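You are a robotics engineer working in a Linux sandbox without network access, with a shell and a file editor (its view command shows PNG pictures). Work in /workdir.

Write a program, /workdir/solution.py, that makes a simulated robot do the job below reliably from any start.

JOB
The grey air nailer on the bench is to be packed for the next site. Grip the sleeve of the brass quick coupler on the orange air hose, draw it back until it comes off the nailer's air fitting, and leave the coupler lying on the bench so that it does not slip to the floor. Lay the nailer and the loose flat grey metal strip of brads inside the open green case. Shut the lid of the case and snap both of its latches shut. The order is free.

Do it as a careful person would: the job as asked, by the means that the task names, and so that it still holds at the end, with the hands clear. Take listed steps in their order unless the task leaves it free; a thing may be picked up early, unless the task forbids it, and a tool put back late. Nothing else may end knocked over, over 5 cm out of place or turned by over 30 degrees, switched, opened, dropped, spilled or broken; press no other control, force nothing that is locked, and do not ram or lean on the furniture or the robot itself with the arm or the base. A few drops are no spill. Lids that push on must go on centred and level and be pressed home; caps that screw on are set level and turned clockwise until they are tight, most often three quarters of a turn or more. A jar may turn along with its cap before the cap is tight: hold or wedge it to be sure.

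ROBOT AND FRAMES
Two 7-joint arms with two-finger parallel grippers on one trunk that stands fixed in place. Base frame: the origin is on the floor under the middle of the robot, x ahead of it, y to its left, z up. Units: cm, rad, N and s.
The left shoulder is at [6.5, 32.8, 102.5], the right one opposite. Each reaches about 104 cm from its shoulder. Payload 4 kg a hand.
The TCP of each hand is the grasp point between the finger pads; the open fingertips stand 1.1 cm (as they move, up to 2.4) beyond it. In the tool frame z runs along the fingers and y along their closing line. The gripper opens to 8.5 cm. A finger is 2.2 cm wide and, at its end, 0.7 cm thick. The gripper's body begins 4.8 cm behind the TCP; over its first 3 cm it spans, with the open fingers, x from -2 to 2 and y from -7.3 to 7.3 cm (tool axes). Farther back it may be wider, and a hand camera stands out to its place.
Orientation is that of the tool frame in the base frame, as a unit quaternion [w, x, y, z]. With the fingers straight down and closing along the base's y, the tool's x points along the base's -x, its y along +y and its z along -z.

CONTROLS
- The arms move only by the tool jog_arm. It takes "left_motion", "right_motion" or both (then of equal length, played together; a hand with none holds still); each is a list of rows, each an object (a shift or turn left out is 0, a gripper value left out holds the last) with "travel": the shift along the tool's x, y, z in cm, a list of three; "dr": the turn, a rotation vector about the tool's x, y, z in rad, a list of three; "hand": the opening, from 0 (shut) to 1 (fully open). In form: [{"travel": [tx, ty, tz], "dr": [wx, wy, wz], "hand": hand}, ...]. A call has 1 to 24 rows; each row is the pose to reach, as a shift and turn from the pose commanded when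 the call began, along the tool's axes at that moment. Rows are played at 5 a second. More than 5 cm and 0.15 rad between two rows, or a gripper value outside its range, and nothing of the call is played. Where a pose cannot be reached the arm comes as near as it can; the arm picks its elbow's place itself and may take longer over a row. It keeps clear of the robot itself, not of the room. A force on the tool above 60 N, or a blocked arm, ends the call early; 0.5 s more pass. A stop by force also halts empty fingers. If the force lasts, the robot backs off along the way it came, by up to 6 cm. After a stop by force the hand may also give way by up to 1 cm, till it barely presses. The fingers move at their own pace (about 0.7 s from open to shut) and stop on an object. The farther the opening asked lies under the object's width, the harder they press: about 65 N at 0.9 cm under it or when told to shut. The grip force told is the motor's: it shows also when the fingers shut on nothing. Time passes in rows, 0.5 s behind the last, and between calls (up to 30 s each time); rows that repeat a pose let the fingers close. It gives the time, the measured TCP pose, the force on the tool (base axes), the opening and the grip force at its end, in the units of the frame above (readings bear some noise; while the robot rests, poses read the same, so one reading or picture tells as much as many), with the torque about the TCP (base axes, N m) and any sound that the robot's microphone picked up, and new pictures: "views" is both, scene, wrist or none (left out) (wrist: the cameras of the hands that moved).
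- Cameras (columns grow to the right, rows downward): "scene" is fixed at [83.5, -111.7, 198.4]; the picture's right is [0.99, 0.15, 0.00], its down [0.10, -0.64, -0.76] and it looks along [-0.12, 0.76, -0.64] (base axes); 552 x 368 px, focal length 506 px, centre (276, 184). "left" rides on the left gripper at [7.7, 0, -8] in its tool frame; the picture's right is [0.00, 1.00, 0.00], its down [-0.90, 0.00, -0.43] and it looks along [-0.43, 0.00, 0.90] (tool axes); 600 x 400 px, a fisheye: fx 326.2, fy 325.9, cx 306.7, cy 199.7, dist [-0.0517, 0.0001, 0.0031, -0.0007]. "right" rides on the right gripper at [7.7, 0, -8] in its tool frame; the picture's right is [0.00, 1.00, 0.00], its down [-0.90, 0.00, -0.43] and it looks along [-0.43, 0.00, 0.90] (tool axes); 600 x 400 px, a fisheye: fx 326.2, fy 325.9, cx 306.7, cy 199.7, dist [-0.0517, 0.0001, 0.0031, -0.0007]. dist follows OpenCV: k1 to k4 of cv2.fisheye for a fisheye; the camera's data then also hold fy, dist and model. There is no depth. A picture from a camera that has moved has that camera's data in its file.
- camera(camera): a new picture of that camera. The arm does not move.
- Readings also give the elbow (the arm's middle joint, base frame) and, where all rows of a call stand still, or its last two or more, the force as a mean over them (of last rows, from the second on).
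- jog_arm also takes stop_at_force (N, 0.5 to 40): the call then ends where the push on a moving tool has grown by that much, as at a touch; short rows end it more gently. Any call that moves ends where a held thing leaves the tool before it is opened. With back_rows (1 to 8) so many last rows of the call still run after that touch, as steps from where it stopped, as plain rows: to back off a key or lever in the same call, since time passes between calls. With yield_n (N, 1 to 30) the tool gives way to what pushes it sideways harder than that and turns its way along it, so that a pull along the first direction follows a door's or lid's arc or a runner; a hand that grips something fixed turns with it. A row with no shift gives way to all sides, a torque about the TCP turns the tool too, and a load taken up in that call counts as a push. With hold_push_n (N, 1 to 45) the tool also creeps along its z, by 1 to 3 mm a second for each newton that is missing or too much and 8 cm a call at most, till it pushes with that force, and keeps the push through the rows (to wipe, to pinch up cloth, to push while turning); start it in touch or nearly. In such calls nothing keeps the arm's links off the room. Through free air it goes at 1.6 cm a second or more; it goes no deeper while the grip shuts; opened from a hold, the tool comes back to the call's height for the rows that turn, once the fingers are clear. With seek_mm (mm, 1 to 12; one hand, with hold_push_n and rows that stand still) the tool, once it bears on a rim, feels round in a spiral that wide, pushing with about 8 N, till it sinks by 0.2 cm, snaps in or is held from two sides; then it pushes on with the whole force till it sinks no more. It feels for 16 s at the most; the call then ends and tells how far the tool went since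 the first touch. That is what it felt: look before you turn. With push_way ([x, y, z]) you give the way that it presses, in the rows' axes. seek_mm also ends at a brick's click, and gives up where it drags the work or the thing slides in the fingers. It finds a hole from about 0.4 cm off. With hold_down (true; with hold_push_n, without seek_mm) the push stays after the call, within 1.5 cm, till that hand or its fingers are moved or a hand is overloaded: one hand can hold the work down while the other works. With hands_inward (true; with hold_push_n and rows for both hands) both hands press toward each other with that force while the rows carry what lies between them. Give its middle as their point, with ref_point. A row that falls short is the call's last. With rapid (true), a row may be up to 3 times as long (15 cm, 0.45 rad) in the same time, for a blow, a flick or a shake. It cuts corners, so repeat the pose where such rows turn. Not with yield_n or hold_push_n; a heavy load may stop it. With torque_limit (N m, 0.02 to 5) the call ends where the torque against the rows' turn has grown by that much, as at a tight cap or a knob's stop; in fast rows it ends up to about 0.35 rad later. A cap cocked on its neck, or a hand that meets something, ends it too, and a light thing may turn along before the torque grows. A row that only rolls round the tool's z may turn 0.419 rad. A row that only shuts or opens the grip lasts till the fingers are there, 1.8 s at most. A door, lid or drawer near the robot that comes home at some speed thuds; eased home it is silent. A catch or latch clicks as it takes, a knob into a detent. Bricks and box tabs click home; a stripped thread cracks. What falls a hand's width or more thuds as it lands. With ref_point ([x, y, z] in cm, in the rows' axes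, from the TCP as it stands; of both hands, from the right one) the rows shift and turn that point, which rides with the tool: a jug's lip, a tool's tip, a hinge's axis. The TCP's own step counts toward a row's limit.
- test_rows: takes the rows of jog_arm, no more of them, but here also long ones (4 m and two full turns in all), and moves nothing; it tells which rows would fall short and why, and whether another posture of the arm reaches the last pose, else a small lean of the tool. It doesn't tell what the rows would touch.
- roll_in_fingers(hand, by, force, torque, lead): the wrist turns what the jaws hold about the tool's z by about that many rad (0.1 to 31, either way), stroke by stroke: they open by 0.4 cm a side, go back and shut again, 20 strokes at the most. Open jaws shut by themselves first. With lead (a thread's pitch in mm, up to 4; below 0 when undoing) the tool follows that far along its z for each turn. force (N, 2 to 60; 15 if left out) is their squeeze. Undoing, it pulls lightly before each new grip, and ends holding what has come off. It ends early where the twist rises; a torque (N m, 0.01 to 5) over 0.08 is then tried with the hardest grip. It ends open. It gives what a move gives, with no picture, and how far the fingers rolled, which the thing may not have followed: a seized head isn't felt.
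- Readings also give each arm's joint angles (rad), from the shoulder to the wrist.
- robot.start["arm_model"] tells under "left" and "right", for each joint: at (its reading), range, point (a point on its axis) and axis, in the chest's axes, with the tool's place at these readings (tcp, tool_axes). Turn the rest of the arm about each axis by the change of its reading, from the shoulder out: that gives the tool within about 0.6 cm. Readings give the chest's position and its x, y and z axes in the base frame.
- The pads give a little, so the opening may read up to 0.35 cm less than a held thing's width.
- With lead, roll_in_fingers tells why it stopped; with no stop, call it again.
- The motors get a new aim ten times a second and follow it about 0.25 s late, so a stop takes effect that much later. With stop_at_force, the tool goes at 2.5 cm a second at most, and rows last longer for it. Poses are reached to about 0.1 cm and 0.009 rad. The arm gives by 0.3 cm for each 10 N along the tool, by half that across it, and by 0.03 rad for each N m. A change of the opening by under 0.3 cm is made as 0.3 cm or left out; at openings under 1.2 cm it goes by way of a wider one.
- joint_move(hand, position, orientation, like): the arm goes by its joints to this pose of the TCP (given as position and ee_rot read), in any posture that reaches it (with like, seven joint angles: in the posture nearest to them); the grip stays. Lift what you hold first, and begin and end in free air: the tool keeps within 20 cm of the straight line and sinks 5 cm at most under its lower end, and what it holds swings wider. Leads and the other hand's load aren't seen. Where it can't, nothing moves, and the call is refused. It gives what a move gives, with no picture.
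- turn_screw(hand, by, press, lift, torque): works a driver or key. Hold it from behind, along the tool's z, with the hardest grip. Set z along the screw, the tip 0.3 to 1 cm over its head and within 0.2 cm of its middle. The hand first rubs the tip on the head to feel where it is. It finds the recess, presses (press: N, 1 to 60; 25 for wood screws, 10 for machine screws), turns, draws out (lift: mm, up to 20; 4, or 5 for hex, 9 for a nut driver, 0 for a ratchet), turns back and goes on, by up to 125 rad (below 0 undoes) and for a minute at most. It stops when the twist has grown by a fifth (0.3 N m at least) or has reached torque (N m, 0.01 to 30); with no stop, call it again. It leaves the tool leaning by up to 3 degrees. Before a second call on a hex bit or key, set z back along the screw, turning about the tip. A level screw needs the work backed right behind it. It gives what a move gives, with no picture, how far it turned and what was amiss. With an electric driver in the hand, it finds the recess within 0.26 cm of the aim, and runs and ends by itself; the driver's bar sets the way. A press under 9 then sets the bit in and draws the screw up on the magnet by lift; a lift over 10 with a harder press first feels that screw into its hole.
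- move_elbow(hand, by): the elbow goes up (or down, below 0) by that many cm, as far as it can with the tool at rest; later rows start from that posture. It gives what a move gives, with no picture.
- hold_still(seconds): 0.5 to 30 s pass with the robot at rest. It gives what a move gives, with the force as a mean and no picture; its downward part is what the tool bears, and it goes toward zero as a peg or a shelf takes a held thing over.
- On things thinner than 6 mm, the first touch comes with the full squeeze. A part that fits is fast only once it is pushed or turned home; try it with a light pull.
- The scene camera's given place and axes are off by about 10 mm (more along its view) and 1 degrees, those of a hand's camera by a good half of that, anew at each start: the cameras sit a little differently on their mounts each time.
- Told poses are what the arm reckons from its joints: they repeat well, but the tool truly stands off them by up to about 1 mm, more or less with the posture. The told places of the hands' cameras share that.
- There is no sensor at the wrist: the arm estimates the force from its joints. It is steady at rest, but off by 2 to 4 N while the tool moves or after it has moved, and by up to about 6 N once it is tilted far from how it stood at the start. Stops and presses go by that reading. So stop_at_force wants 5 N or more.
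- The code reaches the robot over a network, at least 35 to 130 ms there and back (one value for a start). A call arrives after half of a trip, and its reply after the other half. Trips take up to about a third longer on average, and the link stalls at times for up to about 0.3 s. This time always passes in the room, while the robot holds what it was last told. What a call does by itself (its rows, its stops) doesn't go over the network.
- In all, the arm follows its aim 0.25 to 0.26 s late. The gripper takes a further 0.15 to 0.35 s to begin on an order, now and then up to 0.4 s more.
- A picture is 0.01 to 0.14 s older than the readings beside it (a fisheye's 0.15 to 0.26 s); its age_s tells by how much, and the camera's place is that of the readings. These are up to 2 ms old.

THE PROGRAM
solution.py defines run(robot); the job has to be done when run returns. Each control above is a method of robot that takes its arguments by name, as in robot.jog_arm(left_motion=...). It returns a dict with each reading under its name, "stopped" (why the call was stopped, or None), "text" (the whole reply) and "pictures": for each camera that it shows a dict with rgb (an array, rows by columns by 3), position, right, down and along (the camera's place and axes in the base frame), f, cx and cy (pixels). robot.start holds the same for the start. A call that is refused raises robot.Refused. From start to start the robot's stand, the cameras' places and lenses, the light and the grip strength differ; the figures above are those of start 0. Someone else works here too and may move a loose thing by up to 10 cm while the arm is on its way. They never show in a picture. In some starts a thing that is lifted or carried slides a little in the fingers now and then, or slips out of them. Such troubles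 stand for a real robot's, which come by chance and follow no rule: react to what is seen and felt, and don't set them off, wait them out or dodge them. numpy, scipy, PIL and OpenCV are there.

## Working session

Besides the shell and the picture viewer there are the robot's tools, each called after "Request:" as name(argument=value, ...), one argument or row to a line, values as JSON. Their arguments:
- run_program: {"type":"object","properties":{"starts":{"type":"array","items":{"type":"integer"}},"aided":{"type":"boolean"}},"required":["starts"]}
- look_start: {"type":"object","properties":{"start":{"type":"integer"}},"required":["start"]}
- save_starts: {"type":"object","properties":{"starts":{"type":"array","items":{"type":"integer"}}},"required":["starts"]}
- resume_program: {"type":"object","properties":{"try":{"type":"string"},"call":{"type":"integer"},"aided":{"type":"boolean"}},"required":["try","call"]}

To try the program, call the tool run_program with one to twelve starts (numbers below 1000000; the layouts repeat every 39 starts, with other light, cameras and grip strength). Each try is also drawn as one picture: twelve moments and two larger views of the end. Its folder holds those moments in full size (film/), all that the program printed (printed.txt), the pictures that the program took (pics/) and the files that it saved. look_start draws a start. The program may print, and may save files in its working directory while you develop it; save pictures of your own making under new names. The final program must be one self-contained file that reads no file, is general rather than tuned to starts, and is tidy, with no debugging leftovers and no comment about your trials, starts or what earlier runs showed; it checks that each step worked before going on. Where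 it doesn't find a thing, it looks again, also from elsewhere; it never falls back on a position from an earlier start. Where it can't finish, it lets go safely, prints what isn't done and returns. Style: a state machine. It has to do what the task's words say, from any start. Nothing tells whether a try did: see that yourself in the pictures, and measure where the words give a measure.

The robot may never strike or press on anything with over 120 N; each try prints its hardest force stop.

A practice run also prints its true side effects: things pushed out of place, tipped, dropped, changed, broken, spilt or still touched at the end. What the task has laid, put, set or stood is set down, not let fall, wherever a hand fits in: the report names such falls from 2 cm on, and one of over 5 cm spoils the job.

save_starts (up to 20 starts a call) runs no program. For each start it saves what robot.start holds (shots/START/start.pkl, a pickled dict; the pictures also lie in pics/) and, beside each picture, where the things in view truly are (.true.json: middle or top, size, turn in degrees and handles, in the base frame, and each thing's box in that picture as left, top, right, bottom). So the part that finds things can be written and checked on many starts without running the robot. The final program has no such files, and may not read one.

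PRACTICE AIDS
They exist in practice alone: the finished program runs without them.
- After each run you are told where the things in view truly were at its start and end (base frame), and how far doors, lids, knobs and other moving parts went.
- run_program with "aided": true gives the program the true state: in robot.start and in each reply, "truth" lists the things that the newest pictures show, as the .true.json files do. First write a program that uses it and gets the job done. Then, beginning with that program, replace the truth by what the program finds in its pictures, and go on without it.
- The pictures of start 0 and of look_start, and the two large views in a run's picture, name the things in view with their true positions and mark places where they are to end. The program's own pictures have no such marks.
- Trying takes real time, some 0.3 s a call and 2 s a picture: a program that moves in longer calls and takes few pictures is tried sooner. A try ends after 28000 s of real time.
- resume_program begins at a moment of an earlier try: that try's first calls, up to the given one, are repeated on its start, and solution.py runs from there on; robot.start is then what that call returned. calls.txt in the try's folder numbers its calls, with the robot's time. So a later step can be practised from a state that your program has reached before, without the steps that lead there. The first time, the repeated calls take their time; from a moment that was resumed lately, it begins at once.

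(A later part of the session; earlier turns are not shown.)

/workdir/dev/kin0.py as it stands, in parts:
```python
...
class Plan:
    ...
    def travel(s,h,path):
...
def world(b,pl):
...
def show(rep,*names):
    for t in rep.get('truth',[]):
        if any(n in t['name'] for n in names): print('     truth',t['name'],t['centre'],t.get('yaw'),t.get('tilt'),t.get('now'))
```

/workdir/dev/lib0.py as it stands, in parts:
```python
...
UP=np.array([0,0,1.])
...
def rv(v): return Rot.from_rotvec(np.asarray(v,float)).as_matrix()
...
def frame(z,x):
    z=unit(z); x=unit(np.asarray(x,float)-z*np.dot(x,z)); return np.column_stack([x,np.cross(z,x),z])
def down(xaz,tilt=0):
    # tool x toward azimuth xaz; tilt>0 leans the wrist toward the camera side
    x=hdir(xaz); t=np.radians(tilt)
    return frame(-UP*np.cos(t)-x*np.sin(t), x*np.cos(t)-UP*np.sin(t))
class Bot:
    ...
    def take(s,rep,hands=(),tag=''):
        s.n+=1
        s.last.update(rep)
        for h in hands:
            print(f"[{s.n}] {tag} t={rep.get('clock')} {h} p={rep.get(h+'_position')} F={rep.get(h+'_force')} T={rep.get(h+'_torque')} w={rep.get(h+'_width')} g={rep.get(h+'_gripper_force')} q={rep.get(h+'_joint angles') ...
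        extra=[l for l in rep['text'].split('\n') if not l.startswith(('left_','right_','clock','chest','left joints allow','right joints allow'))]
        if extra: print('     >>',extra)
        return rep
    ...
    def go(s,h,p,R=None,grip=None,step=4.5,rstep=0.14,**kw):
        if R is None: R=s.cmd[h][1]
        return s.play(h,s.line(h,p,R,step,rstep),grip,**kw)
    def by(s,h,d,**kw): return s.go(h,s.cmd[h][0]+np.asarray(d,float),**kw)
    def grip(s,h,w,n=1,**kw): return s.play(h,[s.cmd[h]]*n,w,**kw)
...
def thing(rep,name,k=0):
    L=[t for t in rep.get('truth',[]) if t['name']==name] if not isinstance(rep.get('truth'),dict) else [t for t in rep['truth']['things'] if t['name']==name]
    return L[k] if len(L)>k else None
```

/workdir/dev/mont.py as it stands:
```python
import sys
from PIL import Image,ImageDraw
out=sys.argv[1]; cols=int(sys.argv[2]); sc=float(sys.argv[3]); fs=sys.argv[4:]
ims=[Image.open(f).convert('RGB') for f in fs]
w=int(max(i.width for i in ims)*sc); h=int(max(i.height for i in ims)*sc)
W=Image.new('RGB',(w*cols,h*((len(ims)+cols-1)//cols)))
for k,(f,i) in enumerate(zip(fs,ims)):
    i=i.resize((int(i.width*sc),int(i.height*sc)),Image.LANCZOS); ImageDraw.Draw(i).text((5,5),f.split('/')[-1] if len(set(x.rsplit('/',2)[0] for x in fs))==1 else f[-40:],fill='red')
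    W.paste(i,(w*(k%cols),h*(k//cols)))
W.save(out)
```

```bash
cd /workdir; head -75 runs/004_start1/printed.txt | cut -c1-260; ls runs/004_start1/pics | grep png | tr '\n' ' '
```

```text
   posture right q=[ 0.29  0.23 -0.05  1.47  0.01  1.43 -1.92] cost=4.6 err=0.000 marg=0.61 clr=3.8 mv=0.19 end=[-0.43  0.45  0.17  1.64 -0.08  1.05 -0.64]
   route [array([ 0.29,  0.23, -0.05,  1.47,  0.01,  1.43, -1.92])]
[1] jmove t=6.4 right p=[44.5, -19.44, 108.19] F=[-0.3, -0.4, -0.7] T=[0.16, -0.07, -0.07] w=8.53 g=0.0 q=[0.29, 0.237, -0.058, 1.47, 0.012, 1.44, -1.92] stop=None
      wanted [ 0.29  0.23 -0.05  1.47  0.01  1.43 -1.92]
[2]  t=7.7 right p=[44.51, -19.44, 108.2] F=[-0.4, -0.4, -0.5] T=[0.14, -0.09, -0.07] w=6.51 g=0.0 q=[0.288, 0.237, -0.059, 1.47, 0.012, 1.44, -1.92] stop=None
[3]  t=8.9 right p=[44.51, -19.51, 97.2] F=[0.1, 0.1, -0.5] T=[0.0, 0.02, -0.14] w=6.51 g=0.0 q=[0.293, 0.316, -0.052, 1.73, 0.016, 1.101, -1.922] stop=None
[4]  t=11.1 right p=[44.51, -19.52, 93.18] F=[0.1, 0.0, -1.5] T=[-0.02, 0.0, -0.02] w=6.51 g=0.0 q=[0.297, 0.365, -0.047, 1.803, 0.017, 0.979, -1.923] stop=None
[5]  t=12.9 right p=[44.47, -19.5, 93.2] F=[-2.9, 0.9, -0.5] T=[-0.03, -0.75, -0.07] w=3.6 g=54.9 q=[0.298, 0.361, -0.047, 1.808, 0.021, 0.974, -1.927] stop=None
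   posture left q=[ 0.56  0.43 -0.16  1.28 -0.14  1.27 -2.23] cost=9.7 err=0.000 marg=0.64 clr=-4.4 mv=0.19 end=[ 0.81  0.78 -0.12  1.1  -0.09  1.06 -2.42]
   route [array([ 0.56,  0.43, -0.16,  1.28, -0.14,  1.27, -2.23])]
[6] jmove t=19.9 left p=[44.47, -4.55, 106.47] F=[1.3, 0.2, 1.3] T=[0.14, 0.35, 0.02] w=8.53 g=0.1 q=[0.557, 0.433, -0.152, 1.283, -0.148, 1.264, -2.225] stop=None
      wanted [ 0.56  0.43 -0.16  1.28 -0.14  1.27 -2.23]
[7]  t=21.2 left p=[44.46, -4.55, 106.48] F=[1.6, 0.2, 1.3] T=[0.14, 0.38, 0.02] w=5.05 g=0.0 q=[0.557, 0.433, -0.152, 1.283, -0.148, 1.264, -2.225] stop=None
[8]  t=22.2 left p=[44.52, -6.96, 97.95] F=[-0.6, 0.2, 0.6] T=[0.07, -0.08, 0.09] w=5.05 g=0.0 q=[0.597, 0.52, -0.147, 1.422, -0.148, 1.031, -2.222] stop=None
[9]  t=24.4 left p=[44.47, -8.01, 93.83] F=[-0.3, 0.0, 0.4] T=[0.06, -0.02, 0.0] w=5.05 g=0.1 q=[0.618, 0.576, -0.141, 1.468, -0.15, 0.932, -2.22] stop=None
[10]  t=25.9 left p=[44.45, -7.97, 93.86] F=[-1.7, -1.2, 0.6] T=[0.22, 0.13, -0.12] w=2.17 g=55.8 q=[0.616, 0.576, -0.143, 1.468, -0.15, 0.934, -2.217] stop=None
[11]  t=26.7 left p=[44.4, -7.85, 93.86] F=[-2.4, -5.7, 0.5] T=[0.29, -0.12, -0.09] w=2.17 g=55.5 q=[0.614, 0.572, -0.143, 1.473, -0.152, 0.93, -2.217] stop=None
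        R [0.3, 3.8, -0.7] [44.49, -19.37, 93.08]
[12]  t=27.4 left p=[44.37, -7.63, 93.86] F=[-0.1, -8.9, 0.4] T=[0.37, 0.03, 0.09] w=2.17 g=56.0 q=[0.611, 0.569, -0.143, 1.48, -0.154, 0.929, -2.211] stop=None
        R [-1.4, 7.4, -2.1] [44.46, -19.18, 93.11]
[13]  t=28.2 left p=[44.33, -7.42, 93.86] F=[-1.1, -13.1, -0.3] T=[0.28, -0.06, 0.03] w=2.17 g=55.7 q=[0.607, 0.565, -0.143, 1.487, -0.155, 0.923, -2.208] stop=None
        R [1.4, 10.1, -1.5] [44.44, -18.97, 93.09]
[14]  t=28.9 left p=[44.3, -7.2, 93.86] F=[1.2, -15.1, -0.1] T=[0.12, 0.06, -0.07] w=2.17 g=55.2 q=[0.604, 0.56, -0.143, 1.496, -0.157, 0.918, -2.204] stop=None
        R [-0.7, 13.9, -1.3] [44.41, -18.75, 93.08]
[15]  t=29.7 left p=[44.25, -7.0, 93.86] F=[1.4, -19.5, -0.3] T=[0.31, -0.02, 0.07] w=2.17 g=55.5 q=[0.599, 0.557, -0.145, 1.504, -0.161, 0.915, -2.197] stop=None
        R [-1.3, 17.5, -1.2] [44.39, -18.54, 93.09]
[16]  t=30.4 left p=[44.23, -6.8, 93.89] F=[0.9, -23.2, 0.1] T=[0.5, -0.15, 0.2] w=2.17 g=55.1 q=[0.595, 0.552, -0.147, 1.511, -0.162, 0.909, -2.194] stop=None
        R [-2.5, 20.5, -1.3] [44.39, -18.35, 93.11]
[17]  t=31.4 left p=[44.23, -6.59, 93.88] F=[-0.2, -26.0, -0.5] T=[0.4, -0.24, 0.2] w=2.17 g=55.4 q=[0.588, 0.548, -0.148, 1.52, -0.166, 0.906, -2.185] stop=None
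        R [-1.9, 24.2, -1.4] [44.36, -18.16, 93.12]
[18]  t=32.1 left p=[44.53, -4.75, 93.81] F=[0.7, 0.0, 0.5] T=[0.2, 0.05, -0.13] w=2.17 g=55.7 q=[0.56, 0.534, -0.145, 1.543, -0.164, 0.909, -2.159] stop=None
     >> ['heard: pop']
        R [-0.9, -2.0, -0.7] [44.47, -19.61, 93.04]
[19]  t=32.9 left p=[44.48, -2.73, 93.82] F=[0.4, -0.7, 1.0] T=[0.21, 0.06, -0.06] w=2.17 g=55.8 q=[0.52, 0.508, -0.15, 1.59, -0.178, 0.895, -2.114] stop=None
     truth air hose coupler [44.6, -3.3, 93.0] -180.0 89 None
     truth brad nailer [40.5, -20.8, 93.0] 180.0 90 None
[20]  t=34.4 left p=[44.5, -2.73, 93.81] F=[0.5, -0.3, 0.8] T=[0.15, 0.04, -0.06] w=2.17 g=55.5 q=[0.52, 0.508, -0.15, 1.59, -0.178, 0.897, -2.114] stop=None
[20]  t=34.4 right p=[44.49, -19.54, 93.04] F=[0.1, 1.5, -1.2] T=[0.03, 0.21, -0.12] w=3.6 g=54.1 q=[0.297, 0.361, -0.047, 1.813, 0.017, 0.965, -1.923] stop=None
[21]  t=36.0 left p=[44.5, -2.83, 92.62] F=[0.9, 0.0, 0.5] T=[-0.07, 0.18, 0.09] w=2.17 g=56.1 q=[0.525, 0.525, -0.147, 1.604, -0.18, 0.867, -2.11] stop=stopped in row 1 (left hand): the force on the tool changed by as much as was asked; the commanded pose now
     >> ["stopped in row 1 (left hand): the force on the tool changed by as much as was asked; the commanded pose now lies on the row's line, as far along as the tool got"]
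     truth air hose coupler [44.6, -3.4, 91.8] -180.0 89 None
     truth brad nailer [40.5, -20.9, 93.0] 180.0 90 None
[22]  t=37.3 left p=[44.48, -2.78, 92.56] F=[0.3, -0.3, 0.0] T=[0.04, 0.0, 0.14] w=4.53 g=0.2 q=[0.525, 0.525, -0.147, 1.606, -0.18, 0.866, -2.108] stop=None
[23]  t=38.6 left p=[44.45, 0.42, 104.21] F=[0.8, 0.3, 0.0] T=[-0.03, 0.07, -0.09] w=4.53 g=0.0 q=[0.48, 0.374, -0.126, 1.445, -0.185, 1.183, -2.105] stop=None
     truth air hose coupler [44.5, -3.4, 91.4] 180.0 82 None
     truth brad nailer [40.5, -20.9, 93.0] -180.0 90 None
[24]  t=44.2 left p=[44.44, 0.39, 104.18] F=[0.8, 0.4, 0.0] T=[-0.01, 0.07, -0.05] w=4.5 g=0.0 q=[0.48, 0.375, -0.126, 1.445, -0.185, 1.183, -2.105] stop=None
[24]  t=44.2 right p=[44.46, -19.52, 92.95] F=[-1.1, -1.5, -0.5] T=[0.33, -0.42, -0.21] w=3.6 g=54.7 q=[0.295, 0.363, -0.049, 1.815, 0.016, 0.962, -1.92] stop=None
     >> ['taken']
   pic 25 left
     truth air hose coupler [44.5, -3.4, 91.4] 180.0 82 None
     truth brad nailer [40.5, -20.9, 93.0] -180.0 90 None
[26]  t=45.0 right p=[44.48, -19.51, 94.83] F=[-0.1, 1.3, -14.3] T=[0.28, -0.27, -0.17] w=3.6 g=53.9 q=[0.288, 0.332, -0.049, 1.792, 0.005, 1.005, -1.909] stop=None
     truth air hose coupler [44.5, -3.4, 91.4] 180.0 82 None
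     truth brad nailer [40.5, -20.9, 94.8] 180.0 89 None
[27]  t=46.5 right p=[44.47, -19.56, 95.08] F=[0.3, 1.3, -12.5] T=[0.28, -0.24, -0.16] w=3.6 g=54.3 q=[0.3, 0.333, -0.045, 1.78, 0.019, 1.025, -1.925] stop=None
[28]  t=47.7 right p=[44.45, -19.5, 105.15] F=[-0.5, 0.8, -12.9] T=[0.43, -0.37, -0.24] w=3.56 g=53.9 q=[0.309, 0.243, -0.035, 1.56, 0.01, 1.335, -1.916] stop=None
     truth air hose coupler [44.5, -3.4, 91.4] 180.0 82 None
     truth brad nailer [40.5, -20.9, 105.2] 180.0 90 None
[29]  t=51.0 right p=[45.25, -56.46, 104.39] F=[0.1, 0.2, -10.9] T=[0.5, -0.13, -0.13] w=3.6 g=54.3 q=[-0.403, 0.365, 0.202, 1.417, -0.072, 1.37, -0.658] stop=None
     truth air hose coupler [44.5, -3.4, 91.4] 180.0 82 None
     truth brad nailer [41.9, -59.0, 104.4] -162.0 90 None
[30]  t=52.5 right p=[45.33, -56.37, 95.87] F=[0.9, 2.6, -2.5] T=[-0.53, -0.26, -0.01] w=3.6 g=54.2 q=[-0.384, 0.417, 0.201, 1.625, -0.068, 1.087, -0.658] stop=None
[31]  t=53.9 right p=[45.24, -56.5, 94.75] F=[-1.8, 0.8, -12.0] T=[0.42, -0.31, -0.21] w=3.56 g=54.8 q=[-0.386, 0.435, 0.202, 1.639, -0.07, 1.065, -0.654] stop=stopped in row 1 (right hand): the force on the tool changed by as much as was asked; the commanded 
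     >> ["stopped in row 1 (right hand): the force on the tool changed by as much as was asked; the commanded pose now lies on the row's line, as far along as the tool got"]
     truth air hose coupler [44.5, -3.4, 91.4] 180.0 82 None
     truth brad nailer [41.9, -59.2, 94.7] -162.0 84 None
[32]  t=55.6 right p=[45.34, -56.52, 94.91] F=[-0.8, 0.1, -1.4] T=[0.12, -0.17, -0.14] w=6.51 g=0.1 q=[-0.386, 0.429, 0.202, 1.639, -0.07, 1.061, -0.653] stop=None
[33]  t=57.0 right p=[45.24, -56.48, 109.91] F=[-0.6, -0.4, -2.4] T=[0.05, -0.15, -0.19] w=6.51 g=0.0 q=[-0.375, 0.33, 0.225, 1.292, -0.049, 1.506, -0.667] stop=None
     truth air hose coupler [44.5, -3.4, 91.4] 180.0 82 None
     truth brad nailer [41.9, -59.1, 93.4] -162.0 90 None
     >> ['taken']
   pic 34 left
     truth air hose coupler [44.5, -3.4, 91.4] 180.0 82 None
     truth brad nailer [41.9, -59.1, 93.4] -162.0 90 None
000_left.png 000_right.png 000_scene.png 003_right.png 004_right.png 006_right.png 010_left.png 010_scene.png 011_left.png 013_left.png 013_scene.png 023_left.png 023_scene.png 025_left.png 025_scene.png 027_left.png 030_left.png 031_right.png 033_right.png 033_scene.png 034_right.png 034_scene.png 036_right.png 036_scene.png 038_right.png 038_scene.png 039_left.png 
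```

View /workdir/runs/004_start1/film.png

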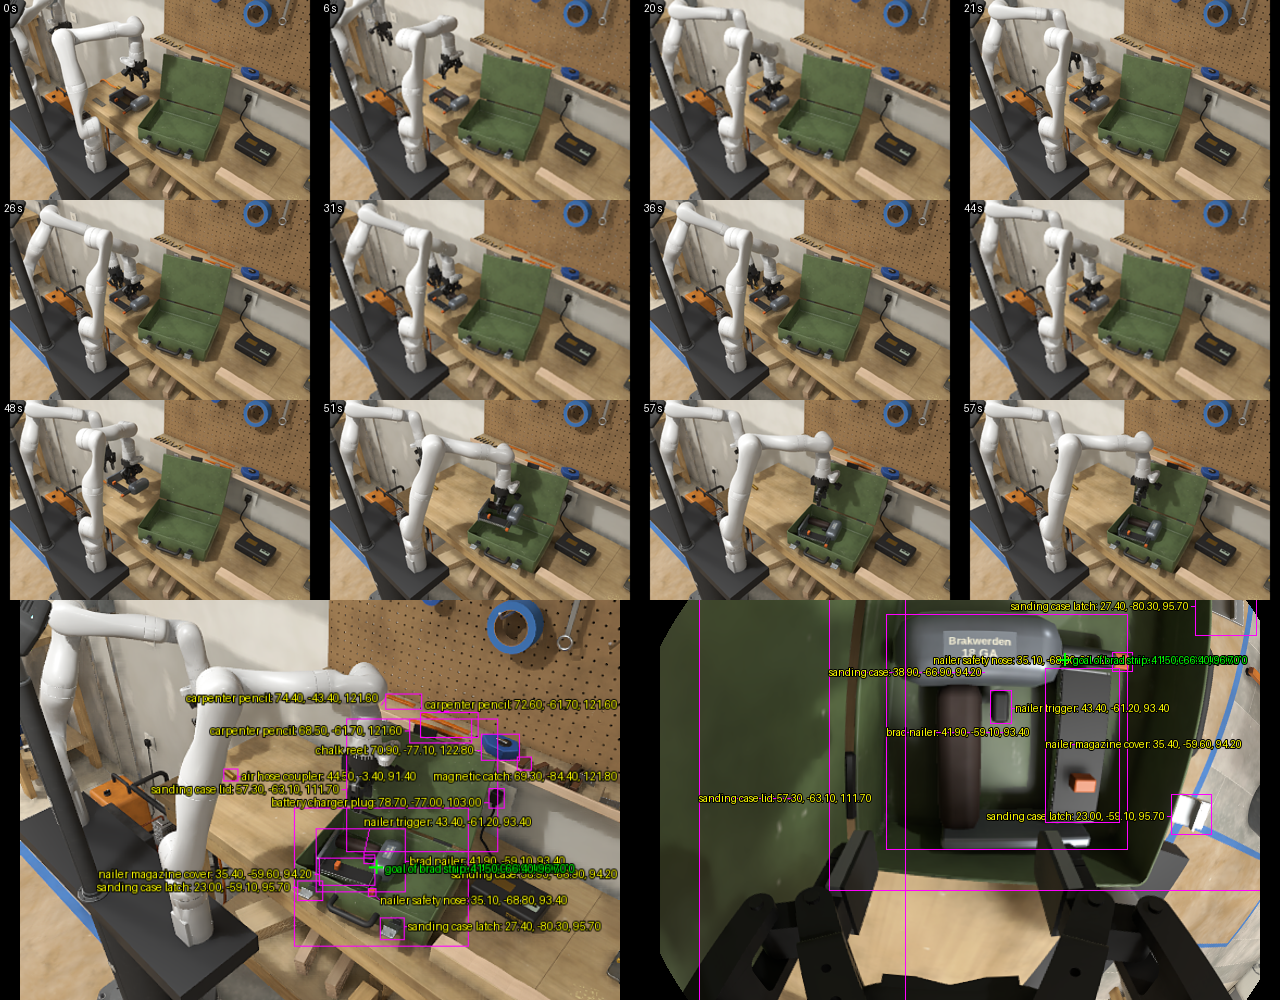

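```bash
cd /workdir; cat > dev/e3.py <<'E'
def run(robot):
    b=Bot(robot); pl=Plan(b); piv,C,ca,no,N,ua=world(b,pl); u=N[:,0]; v=N[:,1]; h='right'
    st=thing(robot.start,'brad strip'); sp=np.array(st['centre']); sp[2]=90
    Rs=down(st['yaw']); Rd=down(ca+90); drop=piv+C@[-10,-17,2.8]
    pl.travel(h,[(sp+16*UP,Rs),(sp+2.3*UP,Rs),(sp+13*UP,Rs),(drop+10*UP,Rd),(drop,Rd)])
    b.grip(h,4.6,views='wrist')
    b.go(h,sp+3.5*UP,Rs,views='wrist')
    b.go(h,sp+1.0*UP,Rs,stop_at_force=5)
    b.take(robot.hold_still(seconds=0.6),[h])
    b.by(h,0.15*UP)
    r=b.grip(h,2.4,views='wrist'); show(r,'strip')
    r=b.by(h,3*UP,views='wrist'); show(r,'strip')
    r=b.go(h,sp+13*UP,views='wrist'); show(r,'strip')
    r=b.go(h,drop+10*UP,Rd,views='wrist'); show(r,'strip')
    b.go(h,drop+1.5*UP,Rd)
    r=b.go(h,drop-1*UP,Rd,stop_at_force=5,views='wrist'); show(r,'strip')
    b.grip(h,4.2)
    r=b.by(h,14*UP,views='both'); show(r,'strip','case')
    hinge=piv+8.6*UP
    def lid(a,tilt,r=28.2,off=0.8):
        L=C@rv([-np.radians(a),0,0]); t=np.radians(tilt)
        z=C@[0,np.sin(t),-np.cos(t)]; R=frame(z,-C[:,0])
        return hinge+L@[0,-r,off]-1.2*z,R
    p,R=lid(100,15)
    pl.travel(h,[(p-6*R[:,2],R),(p,R),lid(70,30),lid(40,45),lid(0,60)])
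    b.grip(h,3.5,views='both')
    r=b.go(h,p,R,stop_at_force=8,views='both'); show(r,'case')
    for a in (92,84,76,68,60):
        r=b.go(h,*lid(a,15+(100-a)*0.45),step=2,views='wrist'); show(r,'case lid')
    r=b.go(h,*lid(66,15+34*0.45),step=2,views='wrist'); show(r,'case lid')
    for a in (50,40,30,20,10,5,0):
        r=b.go(h,*lid(a,15+(100-a)*0.45),step=2,views='wrist'); show(r,'case lid')
    r=b.by(h,-0.7*UP,views='both'); show(r,'case')
    r=b.by(h,-6*C[:,1],views='both'); show(r,'case')
E
cat dev/lib0.py dev/kin0.py dev/e3.py > solution.py
```

```text
(no output)
```

Request:
run_program(
  starts=[1],
  aided=true,
)

```text
start 1: the program crashed; ended at 29 s after 14 calls; force stops 0; side effects: none; picture: runs/005_start1/film.png
truly, at the start (base frame, cm): air hose coupler middle [44.5, -8.5, 93.0], turned -180.0 degrees; brad nailer middle [40.5, -20.9, 93.0], turned -180.0 degrees; sanding case middle [39.5, -59.8, 94.2], turned -72.0 degrees; brad strip middle [29.0, -7.0, 90.1], turned 90.0 degrees; sanding case lid middle [57.4, -54.0, 111.7], turned to 100.0 degrees (shut 0.0, open 100.0); sanding case latch middle [22.9, -53.9, 95.7], turned to 70.0 degrees (shut 0.0, open 70.0); sanding case latch middle [29.5, -74.4, 95.7], turned to 70.0 degrees (shut 0.0, open 70.0); nailer safety nose middle [31.0, -28.0, 93.0], slid to -0.0 (shut 0.0, open 0.7); nailer trigger middle [41.2, -23.3, 93.0], slid to -0.0 (shut 0.0, open 0.7); nailer magazine cover middle [34.2, -19.4, 93.8], slid to 0.0 (shut 0.0, open 12.5); driver bit middle [69.4, -32.3, 121.5], turned -24.0 degrees; carpenter pencil middle [74.4, -43.4, 121.6], turned -88.0 degrees; carpenter pencil middle [68.5, -61.7, 121.6], turned -84.0 degrees
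truly, at the end (base frame, cm): air hose coupler middle [44.5, -8.5, 93.0], turned -180.0 degrees; brad nailer middle [40.5, -20.9, 93.0], turned -180.0 degrees; sanding case middle [39.5, -59.8, 94.2], turned -72.0 degrees; brad strip middle [29.0, -7.0, 90.1], turned 90.0 degrees; sanding case lid middle [57.4, -54.0, 111.7], turned to 100.0 degrees (shut 0.0, open 100.0); sanding case latch middle [22.9, -53.9, 95.7], turned to 70.0 degrees (shut 0.0, open 70.0); sanding case latch middle [29.5, -74.4, 95.7], turned to 70.0 degrees (shut 0.0, open 70.0); nailer safety nose middle [31.0, -28.0, 93.0], slid to -0.0 (shut 0.0, open 0.7); nailer trigger middle [41.2, -23.3, 93.0], slid to -0.0 (shut 0.0, open 0.7); nailer magazine cover middle [34.2, -19.4, 93.8], slid to 0.0 (shut 0.0, open 12.5); carpenter pencil middle [68.5, -61.7, 121.6], turned -84.0 degrees; driver bit middle [69.4, -32.3, 121.5], turned -24.0 degrees; carpenter pencil middle [72.6, -61.7, 121.6], turned -90.0 degrees; carpenter pencil middle [74.4, -43.4, 121.6], turned -88.0 degrees
truly, parts that move: sanding case lid turns from 0 (shut) to 100 (open) degrees: 100 at the start, 100 to 100 on the way, 100 at the end; sanding case latch turns from 0 (shut) to 70 (open) degrees: 70 at the start, 70 to 70 on the way, 70 at the end; sanding case latch turns from 0 (shut) to 70 (open) degrees: 70 at the start, 70 to 70 on the way, 70 at the end; nailer safety nose slides from 0 (shut) to 7 (open) mm: -0 at the start, -0 to -0 on the way, -0 at the end; nailer trigger slides from 0 (shut) to 7 (open) mm: -0 at the start, -0 to -0 on the way, -0 at the end; nailer magazine cover slides from 0 (shut) to 125 (open) mm: 0 at the start, 0 to 0 on the way, 0 at the end
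.5, -50.59, 94.2] F=[-0.8, 1.2, -1.0] T=[-0.08, -0.11, -0.08] w=2.45 g=0.1 q=[-0.195, 0.218, 0.417, 1.993, -0.11, 0.953, 0.986] stop=None
[12]  t=25.1 right p=[35.63, -50.63, 92.79] F=[0.5, -0.6, -0.3] T=[0.1, 0.03, -0.06] w=2.45 g=0.1 q=[-0.204, 0.243, 0.41, 2.018, -0.124, 0.904, 1.0] stop=stopped in row 1 (right hand): the force on the tool changed by as much as was asked; the commanded pose now lies on the row's line, as far along as the tool got
     >> ["stopped in row 1 (right hand): the force on the tool changed by as much as was asked; the commanded pose now lies on the row's line, as far along as the tool got"]
     truth brad strip [29.0, -7.0, 90.1] 90.0 0 None
[13]  t=27.2 right p=[35.48, -50.62, 92.78] F=[-0.1, -0.7, 0.3] T=[0.12, -0.08, -0.14] w=4.25 g=0.0 q=[-0.206, 0.241, 0.412, 2.023, -0.124, 0.902, 1.002] stop=None
[14]  t=28.7 right p=[35.5, -50.57, 106.83] F=[-0.8, 0.6, -1.9] T=[-0.01, -0.18, -0.11] w=4.25 g=0.2 q=[-0.169, 0.08, 0.41, 1.71, -0.033, 1.358, 0.904] stop=None
     truth sanding case [39.5, -59.8, 94.2] -72.0 0 None
     truth brad strip [29.0, -7.0, 90.1] 90.0 0 None
     truth sanding case lid [57.4, -54.0, 111.7] None None 100.0
     truth sanding case latch [22.9, -53.9, 95.7] None None 70.0
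     truth sanding case latch [29.5, -74.4, 95.7] None None 70.0
Traceback (most recent call last):
  File "solution.py", line 200, in run
    pl.travel(h,[(p-6*R[:,2],R),(p,R),lid(70,30),lid(40,45),lid(0,60)])
    ~~~~~~~~~^^^^^^^^^^^^^^^^^^^^^^^^^^^^^^^^^^^^^^^^^^^^^^^^^^^^^^^^^^
  File "solution.py", line 145, in travel
    q1,c=s.posture(h,path); k=s.kin[h]; R=s.route(h,q1); print('   route',R)
                                          ~~~~~~~^^^^^^
  File "solution.py", line 137, in route
    need=min(6,s.clear(h,q0).min()-0.5,s.clear(h,q1).min()-0.5)
                                       ~~~~~~~^^^^^^
  File "solution.py", line 109, in clear
    X=s.kin[h].balls(Q); o='left' if h=='right' else 'right'
  File "solution.py", line 96, in balls
    tp,tR,P,A=s.fk(Q); f=np.array([.2,.4,.6,.8,1])[None,:,None]
              ~~~~^^^
  File "solution.py", line 76, in fk
    Q=np.atleast_2d(Q); n=len(Q); d=Q-s.at
                                    ~^~~~~
TypeError: unsupported operand type(s) for -: 'NoneType' and 'float'
```

```bash
cd /workdir; grep -v '>> \["stopped' runs/005_start1/printed.txt | head -22 | cut -c1-200; P=runs/005_start1/pics; ls $P | grep png | tr '\n' ' '; python3 dev/mont.py view/a.png 2 1 $(ls $P/*right.png | sed -n 2,5p)
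```

```text
   posture right q=[ 0.62  0.11 -0.25  1.7   0.03  1.33  0.7 ] cost=1.5 err=0.000 marg=0.50 clr=11.8 mv=0.18 end=[-0.15  0.24  0.48  2.03 -0.14  0.9   1.02]
   route [array([ 0.62,  0.11, -0.25,  1.7 ,  0.03,  1.33,  0.7 ])]
[1] jmove t=10.3 right p=[28.98, -6.98, 105.98] F=[0.3, -0.6, -0.7] T=[0.03, 0.01, -0.1] w=8.53 g=0.0 q=[0.536, 0.115, -0.349, 1.7, 0.044, 1.333, 0.675] stop=None
      wanted [ 0.62  0.11 -0.25  1.7   0.03  1.33  0.7 ]
[2]  t=11.7 right p=[28.99, -6.99, 105.99] F=[0.3, -0.6, -0.7] T=[0.05, 0.0, -0.12] w=4.65 g=0.0 q=[0.536, 0.115, -0.349, 1.7, 0.044, 1.333, 0.675] stop=None
[3]  t=12.9 right p=[29.01, -7.01, 93.5] F=[-0.2, 0.5, -0.3] T=[0.0, -0.08, -0.03] w=4.59 g=0.0 q=[0.621, 0.248, -0.272, 1.977, 0.086, 0.929, 0.63] stop=None
[4]  t=14.4 right p=[28.99, -7.0, 92.16] F=[-0.6, -0.3, 0.4] T=[-0.01, 0.01, 0.05] w=4.65 g=0.2 q=[0.625, 0.269, -0.271, 2.004, 0.096, 0.881, 0.621] stop=stopped in row 1 (right hand): the force on th
[5]  t=15.5 right p=[29.0, -6.98, 92.16] F=[-1.0, 0.3, -0.3] T=[-0.03, -0.04, 0.04] w=4.65 g=0.2 q=[0.625, 0.269, -0.271, 2.004, 0.096, 0.88, 0.621] stop=None
[6]  t=16.3 right p=[29.02, -6.99, 92.25] F=[-0.8, -0.1, -0.1] T=[0.11, -0.06, -0.12] w=4.65 g=0.0 q=[0.625, 0.267, -0.271, 2.002, 0.096, 0.883, 0.62] stop=None
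[7]  t=17.6 right p=[28.98, -6.9, 92.59] F=[-2.1, -0.8, 6.7] T=[0.06, 0.01, -0.16] w=2.45 g=0.4 q=[0.623, 0.262, -0.272, 1.997, 0.093, 0.892, 0.623] stop=None
     truth brad strip [29.0, -7.0, 90.1] 90.0 0 None
[8]  t=18.4 right p=[28.94, -7.04, 95.3] F=[-1.0, -0.2, -1.6] T=[0.03, -0.04, -0.19] w=2.45 g=0.0 q=[0.613, 0.216, -0.279, 1.95, 0.075, 0.984, 0.641] stop=None
     truth brad strip [29.0, -7.0, 90.1] 90.0 0 None
[9]  t=19.3 right p=[29.0, -7.07, 103.0] F=[0.5, 0.4, 0.1] T=[-0.06, 0.08, -0.19] w=2.39 g=0.1 q=[0.592, 0.129, -0.286, 1.782, 0.042, 1.234, 0.677] stop=None
     truth brad strip [29.0, -7.0, 90.1] 90.0 0 None
[10]  t=22.6 right p=[35.58, -50.56, 102.75] F=[-0.4, -0.2, -2.2] T=[0.06, -0.06, -0.15] w=2.45 g=0.1 q=[-0.161, 0.112, 0.428, 1.812, -0.051, 1.229, 0.923] stop=None
     truth brad strip [29.0, -7.0, 90.1] 90.0 0 None
[11]  t=23.6 right p=[35.5, -50.59, 94.2] F=[-0.8, 1.2, -1.0] T=[-0.08, -0.11, -0.08] w=2.45 g=0.1 q=[-0.195, 0.218, 0.417, 1.993, -0.11, 0.953, 0.986] stop=None
[12]  t=25.1 right p=[35.63, -50.63, 92.79] F=[0.5, -0.6, -0.3] T=[0.1, 0.03, -0.06] w=2.45 g=0.1 q=[-0.204, 0.243, 0.41, 2.018, -0.124, 0.904, 1.0] stop=stopped in row 1 (right hand): the force on th
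     truth brad strip [29.0, -7.0, 90.1] 90.0 0 None
[13]  t=27.2 right p=[35.48, -50.62, 92.78] F=[-0.1, -0.7, 0.3] T=[0.12, -0.08, -0.14] w=4.25 g=0.0 q=[-0.206, 0.241, 0.412, 2.023, -0.124, 0.902, 1.002] stop=None
[14]  t=28.7 right p=[35.5, -50.57, 106.83] F=[-0.8, 0.6, -1.9] T=[-0.01, -0.18, -0.11] w=4.25 g=0.2 q=[-0.169, 0.08, 0.41, 1.71, -0.033, 1.358, 0.904] stop=None
000_left.png 000_right.png 000_scene.png 003_right.png 004_right.png 009_right.png 010_right.png 011_right.png 012_right.png 015_right.png 017_right.png 017_scene.png 
```

View /workdir/view/a.png

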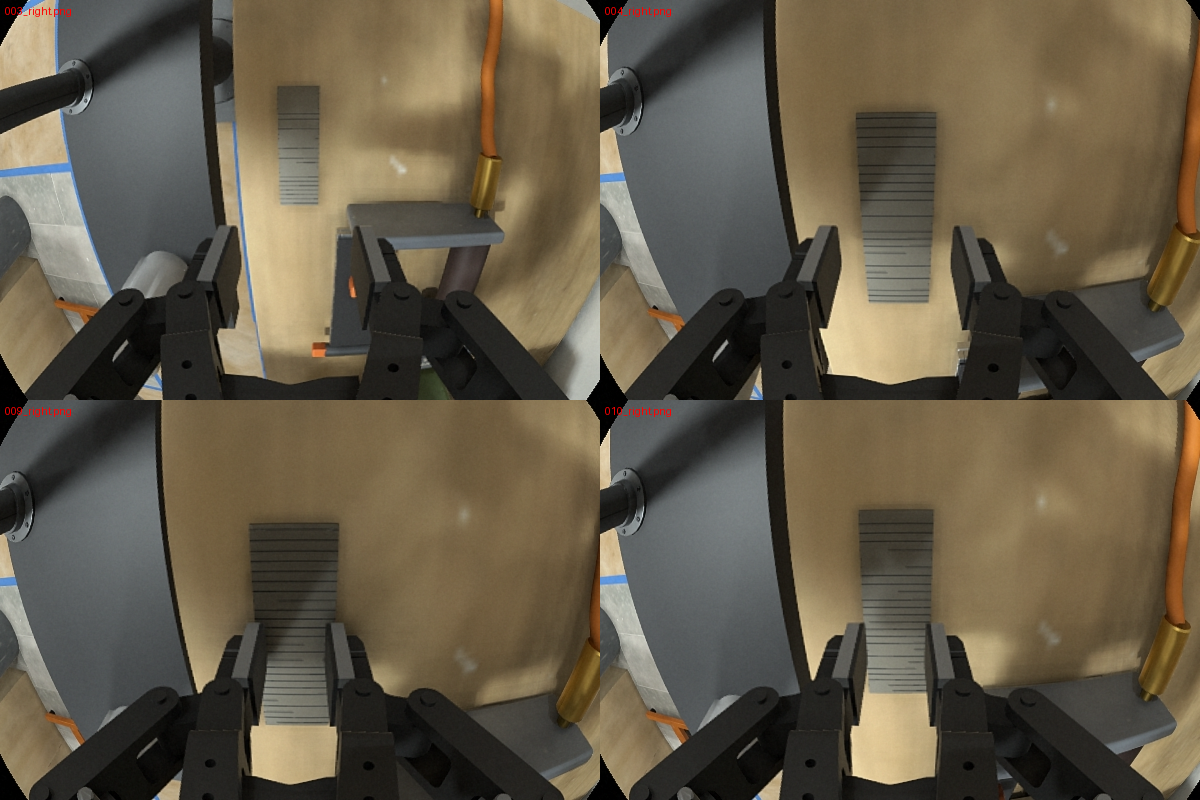

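```bash
cd /workdir; sed -i "s/if not l.startswith(('left_'/if not l.startswith(('stopped in','taken','left_'/; s/stop={rep.get('stopped')}/stop={str(rep.get('stopped'))[:90]}/" dev/lib0.py
python3 - <<'E'
s=open('/workdir/dev/e3.py').read()
s=s.replace("""    b.by(h,0.15*UP)
    r=b.grip(h,2.4,views='wrist'); show(r,'strip')
""","""    b.by(h,-0.25*UP)
    r=b.grip(h,3.7,views='wrist'); show(r,'strip')
    r=b.grip(h,2.4,views='wrist'); show(r,'strip')
""").replace("lid(100,15)","lid(100,35)").replace("lid(70,30),lid(40,45)","lid(70,42),lid(40,50)").replace("15+(100-a)*0.45","35+(100-a)*0.25").replace("15+34*0.45","35+34*0.25").replace("b.grip(h,3.5,","b.grip(h,4.5,")
open('/workdir/dev/e3.py','w').write(s)
E
cat dev/lib0.py dev/kin0.py dev/e3.py > solution.py
```

```text
(no output)
```

Request:
run_program(
  starts=[1],
  aided=true,
)

```text
start 1: the program ran to its end; ended at 61 s after 36 calls; force stops 0; side effects: none; picture: runs/006_start1/film.png
truly, at the start (base frame, cm): air hose coupler middle [44.5, -8.5, 93.0], turned -180.0 degrees; brad nailer middle [40.5, -20.9, 93.0], turned -180.0 degrees; sanding case middle [39.5, -59.8, 94.2], turned -72.0 degrees; brad strip middle [29.0, -7.0, 90.1], turned 90.0 degrees; sanding case lid middle [57.4, -54.0, 111.7], turned to 100.0 degrees (shut 0.0, open 100.0); sanding case latch middle [22.9, -53.9, 95.7], turned to 70.0 degrees (shut 0.0, open 70.0); sanding case latch middle [29.5, -74.4, 95.7], turned to 70.0 degrees (shut 0.0, open 70.0); nailer safety nose middle [31.0, -28.0, 93.0], slid to -0.0 (shut 0.0, open 0.7); nailer trigger middle [41.2, -23.3, 93.0], slid to -0.0 (shut 0.0, open 0.7); nailer magazine cover middle [34.2, -19.4, 93.8], slid to 0.0 (shut 0.0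, open 12.5); driver bit middle [69.4, -32.3, 121.5], turned -24.0 degrees; carpenter pencil middle [74.4, -43.4, 121.6], turned -88.0 degrees; carpenter pencil middle [68.5, -61.7, 121.6], turned -84.0 degrees
truly, at the end (base frame, cm): air hose coupler middle [44.5, -8.5, 93.0], turned -180.0 degrees; brad nailer middle [40.5, -20.9, 93.0], turned -180.0 degrees; sanding case middle [39.5, -59.8, 94.2], turned -72.0 degrees; brad strip middle [29.0, -7.0, 90.1], turned 90.0 degrees; sanding case lid middle [57.4, -54.0, 111.7], turned to 100.0 degrees (shut 0.0, open 100.0); sanding case latch middle [22.9, -53.9, 95.7], turned to 70.0 degrees (shut 0.0, open 70.0); sanding case latch middle [29.5, -74.4, 95.7], turned to 70.0 degrees (shut 0.0, open 70.0); banded shelf rail middle [33.0, -102.0, 92.5], turned -88.0 degrees; nailer safety nose middle [31.0, -28.0, 93.0], slid to -0.0 (shut 0.0, open 0.7)
truly, parts that move: sanding case lid turns from 0 (shut) to 100 (open) degrees: 100 at the start, 100 to 100 on the way, 100 at the end; sanding case latch turns from 0 (shut) to 70 (open) degrees: 70 at the start, 70 to 70 on the way, 70 at the end; sanding case latch turns from 0 (shut) to 70 (open) degrees: 70 at the start, 70 to 70 on the way, 70 at the end; nailer safety nose slides from 0 (shut) to 7 (open) mm: -0 at the start, -0 to -0 on the way, -0 at the end; nailer trigger slides from 0 (shut) to 7 (open) mm: -0 at the start, -0 to -0 on the way, -0 at the end; nailer magazine cover slides from 0 (shut) to 125 (open) mm: 0 at the start, 0 to 0 on the way, 0 at the end
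1.548, -0.199] stop=None
     truth sanding case lid [57.4, -54.0, 111.7] None None 100.0
[28]  t=52.5 right p=[37.09, -60.52, 121.55] F=[0.5, 0.8, -0.8] T=[0.01, 0.13, 0.0] w=4.56 g=0.2 q=[-1.122, 0.101, 0.211, 1.531, 2.293, -1.587, 0.099] stop=None
     truth sanding case lid [57.4, -54.0, 111.7] None None 100.0
[29]  t=53.6 right p=[33.61, -61.71, 118.1] F=[-0.6, 0.2, 0.6] T=[0.12, 0.2, -0.1] w=4.56 g=0.1 q=[-1.204, 0.129, 0.265, 1.642, 2.262, -1.607, 0.291] stop=None
     truth sanding case lid [57.4, -54.0, 111.7] None None 100.0
[30]  t=54.8 right p=[30.82, -62.62, 114.08] F=[1.4, -0.2, -0.8] T=[0.03, 0.25, 0.11] w=4.56 g=0.1 q=[-1.36, 0.182, 0.211, 1.747, 2.246, -1.595, 0.476] stop=None
     truth sanding case lid [57.4, -54.0, 111.7] None None 100.0
[31]  t=55.9 right p=[28.69, -63.26, 109.7] F=[0.5, -0.2, 0.3] T=[0.08, 0.22, 0.1] w=4.56 g=0.0 q=[-1.419, 0.262, 0.239, 1.834, 2.232, -1.583, 0.658] stop=None
     truth sanding case lid [57.4, -54.0, 111.7] None None 100.0
[32]  t=57.1 right p=[27.33, -63.71, 104.92] F=[-0.1, -0.4, -0.8] T=[0.03, 0.04, 0.05] w=4.56 g=0.0 q=[-1.473, 0.365, 0.25, 1.915, 2.208, -1.553, 0.845] stop=None
     truth sanding case lid [57.4, -54.0, 111.7] None None 100.0
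[33]  t=58.0 right p=[27.0, -63.93, 102.42] F=[-0.9, -0.4, -1.1] T=[0.01, -0.05, 0.05] w=4.56 g=0.0 q=[-1.494, 0.424, 0.248, 1.946, 2.192, -1.531, 0.93] stop=None
     truth sanding case lid [57.4, -54.0, 111.7] None None 100.0
[34]  t=59.0 right p=[26.78, -63.94, 99.98] F=[0.8, -0.5, -0.4] T=[0.01, 0.2, 0.19] w=4.56 g=0.0 q=[-1.513, 0.483, 0.244, 1.976, 2.175, -1.504, 1.016] stop=None
     truth sanding case lid [57.4, -54.0, 111.7] None None 100.0
[35]  t=59.7 right p=[26.78, -63.93, 99.22] F=[0.4, 0.1, -0.2] T=[0.0, 0.29, 0.06] w=4.56 g=0.1 q=[-1.517, 0.504, 0.241, 1.983, 2.169, -1.497, 1.037] stop=None
     truth sanding case [39.5, -59.8, 94.2] -72.0 0 None
     truth sanding case lid [57.4, -54.0, 111.7] None None 100.0
     truth sanding case latch [22.9, -53.9, 95.7] None None 70.0
     truth sanding case latch [29.5, -74.4, 95.7] None None 70.0
[36]  t=60.7 right p=[20.99, -65.78, 99.26] F=[1.0, -0.7, -0.3] T=[0.1, 0.33, 0.13] w=4.56 g=0.0 q=[-1.625, 0.553, 0.281, 1.888, 2.253, -1.606, 1.077] stop=None
     truth sanding case [39.5, -59.8, 94.2] -72.0 0 None
     truth sanding case lid [57.4, -54.0, 111.7] None None 100.0
     truth sanding case latch [22.9, -53.9, 95.7] None None 70.0
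     truth sanding case latch [29.5, -74.4, 95.7] None None 70.0
```

```bash
cd /workdir; cat runs/006_start1/printed.txt | grep -v 'sanding case' | head -42 | cut -c1-170; P=runs/006_start1/pics; ls $P | grep png | tr '\n' ' '
```

```text
   posture right q=[ 0.62  0.11 -0.25  1.7   0.03  1.33  0.7 ] cost=1.5 err=0.000 marg=0.50 clr=11.8 mv=0.18 end=[-0.15  0.24  0.48  2.03 -0.14  0.9   1.02]
   route [array([ 0.62,  0.11, -0.25,  1.7 ,  0.03,  1.33,  0.7 ])]
[1] jmove t=10.3 right p=[28.96, -7.01, 106.0] F=[1.5, -0.4, -0.9] T=[0.09, 0.13, -0.18] w=8.53 g=0.1 q=[0.606, 0.108, -0.262, 1.702, 0.024, 1.335, 0.702] stop=None
      wanted [ 0.62  0.11 -0.25  1.7   0.03  1.33  0.7 ]
[2]  t=11.7 right p=[28.96, -7.02, 106.0] F=[1.2, -0.4, -0.8] T=[0.09, 0.08, -0.19] w=4.65 g=0.0 q=[0.606, 0.108, -0.262, 1.702, 0.024, 1.335, 0.702] stop=None
[3]  t=12.9 right p=[28.97, -7.04, 93.43] F=[-0.1, 0.5, -0.1] T=[0.0, -0.07, -0.04] w=4.65 g=0.0 q=[0.62, 0.248, -0.267, 1.979, 0.075, 0.927, 0.649] stop=None
[4]  t=14.3 right p=[29.02, -6.99, 92.17] F=[-0.7, 0.5, 0.4] T=[-0.13, -0.1, 0.0] w=4.65 g=0.6 q=[0.623, 0.269, -0.265, 2.002, 0.086, 0.881, 0.639] stop=stopped in row 1 
[5]  t=15.5 right p=[29.02, -6.99, 92.17] F=[-0.5, 0.6, -0.3] T=[-0.12, -0.04, 0.01] w=4.65 g=0.0 q=[0.621, 0.269, -0.265, 2.002, 0.086, 0.881, 0.641] stop=None
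[6]  t=16.3 right p=[29.05, -6.99, 92.15] F=[-1.6, -0.7, 6.7] T=[-0.22, -0.07, -0.06] w=4.65 g=0.2 q=[0.625, 0.269, -0.265, 2.004, 0.089, 0.878, 0.634] stop=None
[7]  t=18.0 right p=[29.05, -6.93, 92.26] F=[-0.8, -0.4, 7.3] T=[-0.03, -0.04, -0.1] w=3.69 g=0.0 q=[0.627, 0.265, -0.265, 2.002, 0.091, 0.881, 0.632] stop=None
     truth brad strip [29.0, -7.0, 90.1] 90.0 0 None
[8]  t=19.7 right p=[28.98, -6.88, 92.57] F=[-1.7, 0.1, 15.5] T=[-0.1, 0.05, -0.19] w=2.2 g=2.7 q=[0.625, 0.258, -0.267, 2.002, 0.086, 0.885, 0.637] stop=None
     truth brad strip [29.0, -7.0, 90.1] 90.0 0 None
[9]  t=20.5 right p=[29.03, -6.98, 94.91] F=[0.0, 0.5, -0.6] T=[0.0, -0.02, -0.3] w=2.48 g=0.6 q=[0.613, 0.225, -0.274, 1.953, 0.072, 0.97, 0.653] stop=stopped in row 1 (
     truth brad strip [29.0, -7.0, 90.1] 90.0 0 None
[10]  t=21.5 right p=[28.96, -7.04, 103.01] F=[-0.7, 1.2, -1.5] T=[-0.21, -0.12, -0.25] w=2.45 g=0.0 q=[0.592, 0.131, -0.283, 1.78, 0.037, 1.236, 0.689] stop=None
     truth brad strip [29.0, -7.0, 90.1] 90.0 0 None
[11]  t=24.0 right p=[35.37, -50.74, 102.79] F=[0.1, 0.8, -1.3] T=[-0.15, 0.11, -0.05] w=2.45 g=0.1 q=[-0.161, 0.115, 0.436, 1.806, -0.052, 1.239, 0.927] stop=None
     truth brad strip [29.0, -7.0, 90.1] 90.0 0 None
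[12]  t=25.0 right p=[35.35, -50.66, 94.31] F=[0.4, -0.4, -0.9] T=[-0.04, 0.1, -0.04] w=2.45 g=0.1 q=[-0.19, 0.215, 0.424, 1.995, -0.106, 0.955, 0.983] stop=None
[13]  t=26.6 right p=[35.44, -50.68, 92.79] F=[-0.4, 0.9, 0.4] T=[-0.09, 0.0, -0.17] w=2.45 g=0.1 q=[-0.201, 0.239, 0.417, 2.023, -0.122, 0.902, 0.998] stop=stopped in ro
     truth brad strip [29.0, -7.0, 90.1] 90.0 0 None
[14]  t=27.7 right p=[35.35, -50.59, 92.82] F=[-0.8, 0.3, 0.0] T=[-0.02, -0.16, -0.18] w=4.25 g=0.0 q=[-0.199, 0.237, 0.417, 2.026, -0.12, 0.901, 0.997] stop=None
[15]  t=29.1 right p=[35.36, -50.65, 106.83] F=[0.4, 1.2, -1.3] T=[-0.19, 0.1, -0.2] w=4.25 g=0.0 q=[-0.164, 0.075, 0.415, 1.714, -0.031, 1.356, 0.899] stop=None
     truth brad strip [29.0, -7.0, 90.1] 90.0 0 None
   posture right q=[-0.73  0.38 -0.1   0.66  2.68 -1.71 -0.77] cost=5.0 err=0.000 marg=0.34 clr=13.7 mv=0.19 end=[-1.57  0.48  0.16  1.97  2.19 -1.48  0.99]
   route [array([-0.77, -0.53,  0.64,  0.89,  1.29, -0.38, -0.03]), array([-0.73,  0.38, -0.1 ,  0.66,  2.68, -1.71, -0.77])]
[16] jmove t=32.5 right p=[21.47, -82.91, 158.52] F=[-1.0, 0.2, 0.0] T=[0.51, 0.13, -0.17] w=4.25 g=0.0 q=[-0.466, -0.229, 0.534, 1.302, 0.613, 0.483, 0.452] stop=None
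      wanted [-0.47 -0.23  0.53  1.3   0.63  0.49  0.44]
[17] jmove t=35.7 right p=[-9.79, -42.95, 195.39] F=[-2.1, -1.5, 0.9] T=[0.26, 0.63, -0.21] w=4.25 g=0.1 q=[-0.747, -0.541, 0.625, 0.894, 1.3, -0.361, -0.003] stop=None
      wanted [-0.77 -0.53  0.64  0.89  1.29 -0.38 -0.03]
[18] jmove t=38.4 right p=[44.6, -51.54, 173.81] F=[-0.1, -0.4, 0.9] T=[0.0, 0.42, 0.05] w=4.25 g=0.0 q=[-0.745, -0.072, 0.278, 0.768, 1.99, -1.047, -0.398] stop=None
      wanted [-0.75 -0.07  0.27  0.77  1.99 -1.04 -0.4 ]
[19] jmove t=41.1 right p=[56.06, -54.38, 132.12] F=[0.0, 1.1, -0.6] T=[-0.11, 0.09, -0.18] w=4.25 g=0.0 q=[-0.686, 0.38, -0.012, 0.66, 2.642, -1.717, -0.754] stop=None
      wanted [-0.73  0.38 -0.1   0.66  2.68 -1.71 -0.77]
[20]  t=42.3 right p=[56.06, -54.38, 132.13] F=[0.3, 1.1, -0.3] T=[-0.15, 0.14, -0.17] w=4.56 g=0.1 q=[-0.686, 0.38, -0.012, 0.658, 2.642, -1.717, -0.754] stop=None
[21]  t=45.3 right p=[59.36, -53.37, 127.22] F=[0.1, 1.2, -1.7] T=[-0.18, 0.0, -0.13] w=4.56 g=0.1 q=[-0.618, 0.37, -0.002, 0.846, 2.667, -1.534, -0.719] stop=None
[22]  t=46.4 right p=[55.61, -54.58, 127.69] F=[0.3, -0.3, -0.5] T=[0.03, 0.2, 0.0] w=4.56 g=0.0 q=[-0.703, 0.29, 0.009, 0.967, 2.602, -1.518, -0.62] stop=None
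[23]  t=47.3 right p=[51.86, -55.77, 127.7] F=[1.7, -0.6, -0.7] T=[0.08, 0.3, -0.05] w=4.56 g=0.0 q=[-0.796, 0.222, 0.028, 1.087, 2.525, -1.513, -0.503] stop=None
[24]  t=48.3 right p=[48.09, -56.98, 127.03] F=[-0.1, -0.4, 0.2] T=[0.06, 0.17, 0.07] w=4.56 g=0.0 q=[-0.88, 0.168, 0.059, 1.196, 2.461, -1.524, -0.379] stop=None
[25]  t=49.2 right p=[44.48, -58.11, 125.89] F=[-0.5, -0.1, -1.1] T=[0.17, 0.04, 0.05] w=4.56 g=0.0 q=[-0.963, 0.129, 0.101, 1.304, 2.393, -1.541, -0.236] stop=None
[26]  t=50.2 right p=[41.02, -59.37, 124.27] F=[-0.2, 0.2, -0.8] T=[0.05, 0.16, -0.04] w=4.56 g=0.1 q=[-1.042, 0.106, 0.147, 1.405, 2.34, -1.562, -0.089] stop=None
000_left.png 000_right.png 000_scene.png 003_right.png 004_right.png 009_right.png 010_right.png 011_right.png 013_right.png 014_right.png 016_right.png 019_right.png 019_scene.png 026_right.png 026_scene.png 027_right.png 027_scene.png 028_right.png 029_right.png 030_right.png 031_right.png 032_right.png 033_right.png 035_right.png 036_right.png 037_right.png 038_right.png 039_right.png 041_right.png 042_right.png 043_right.png 043_scene.png 044_right.png 044_scene.png 
```

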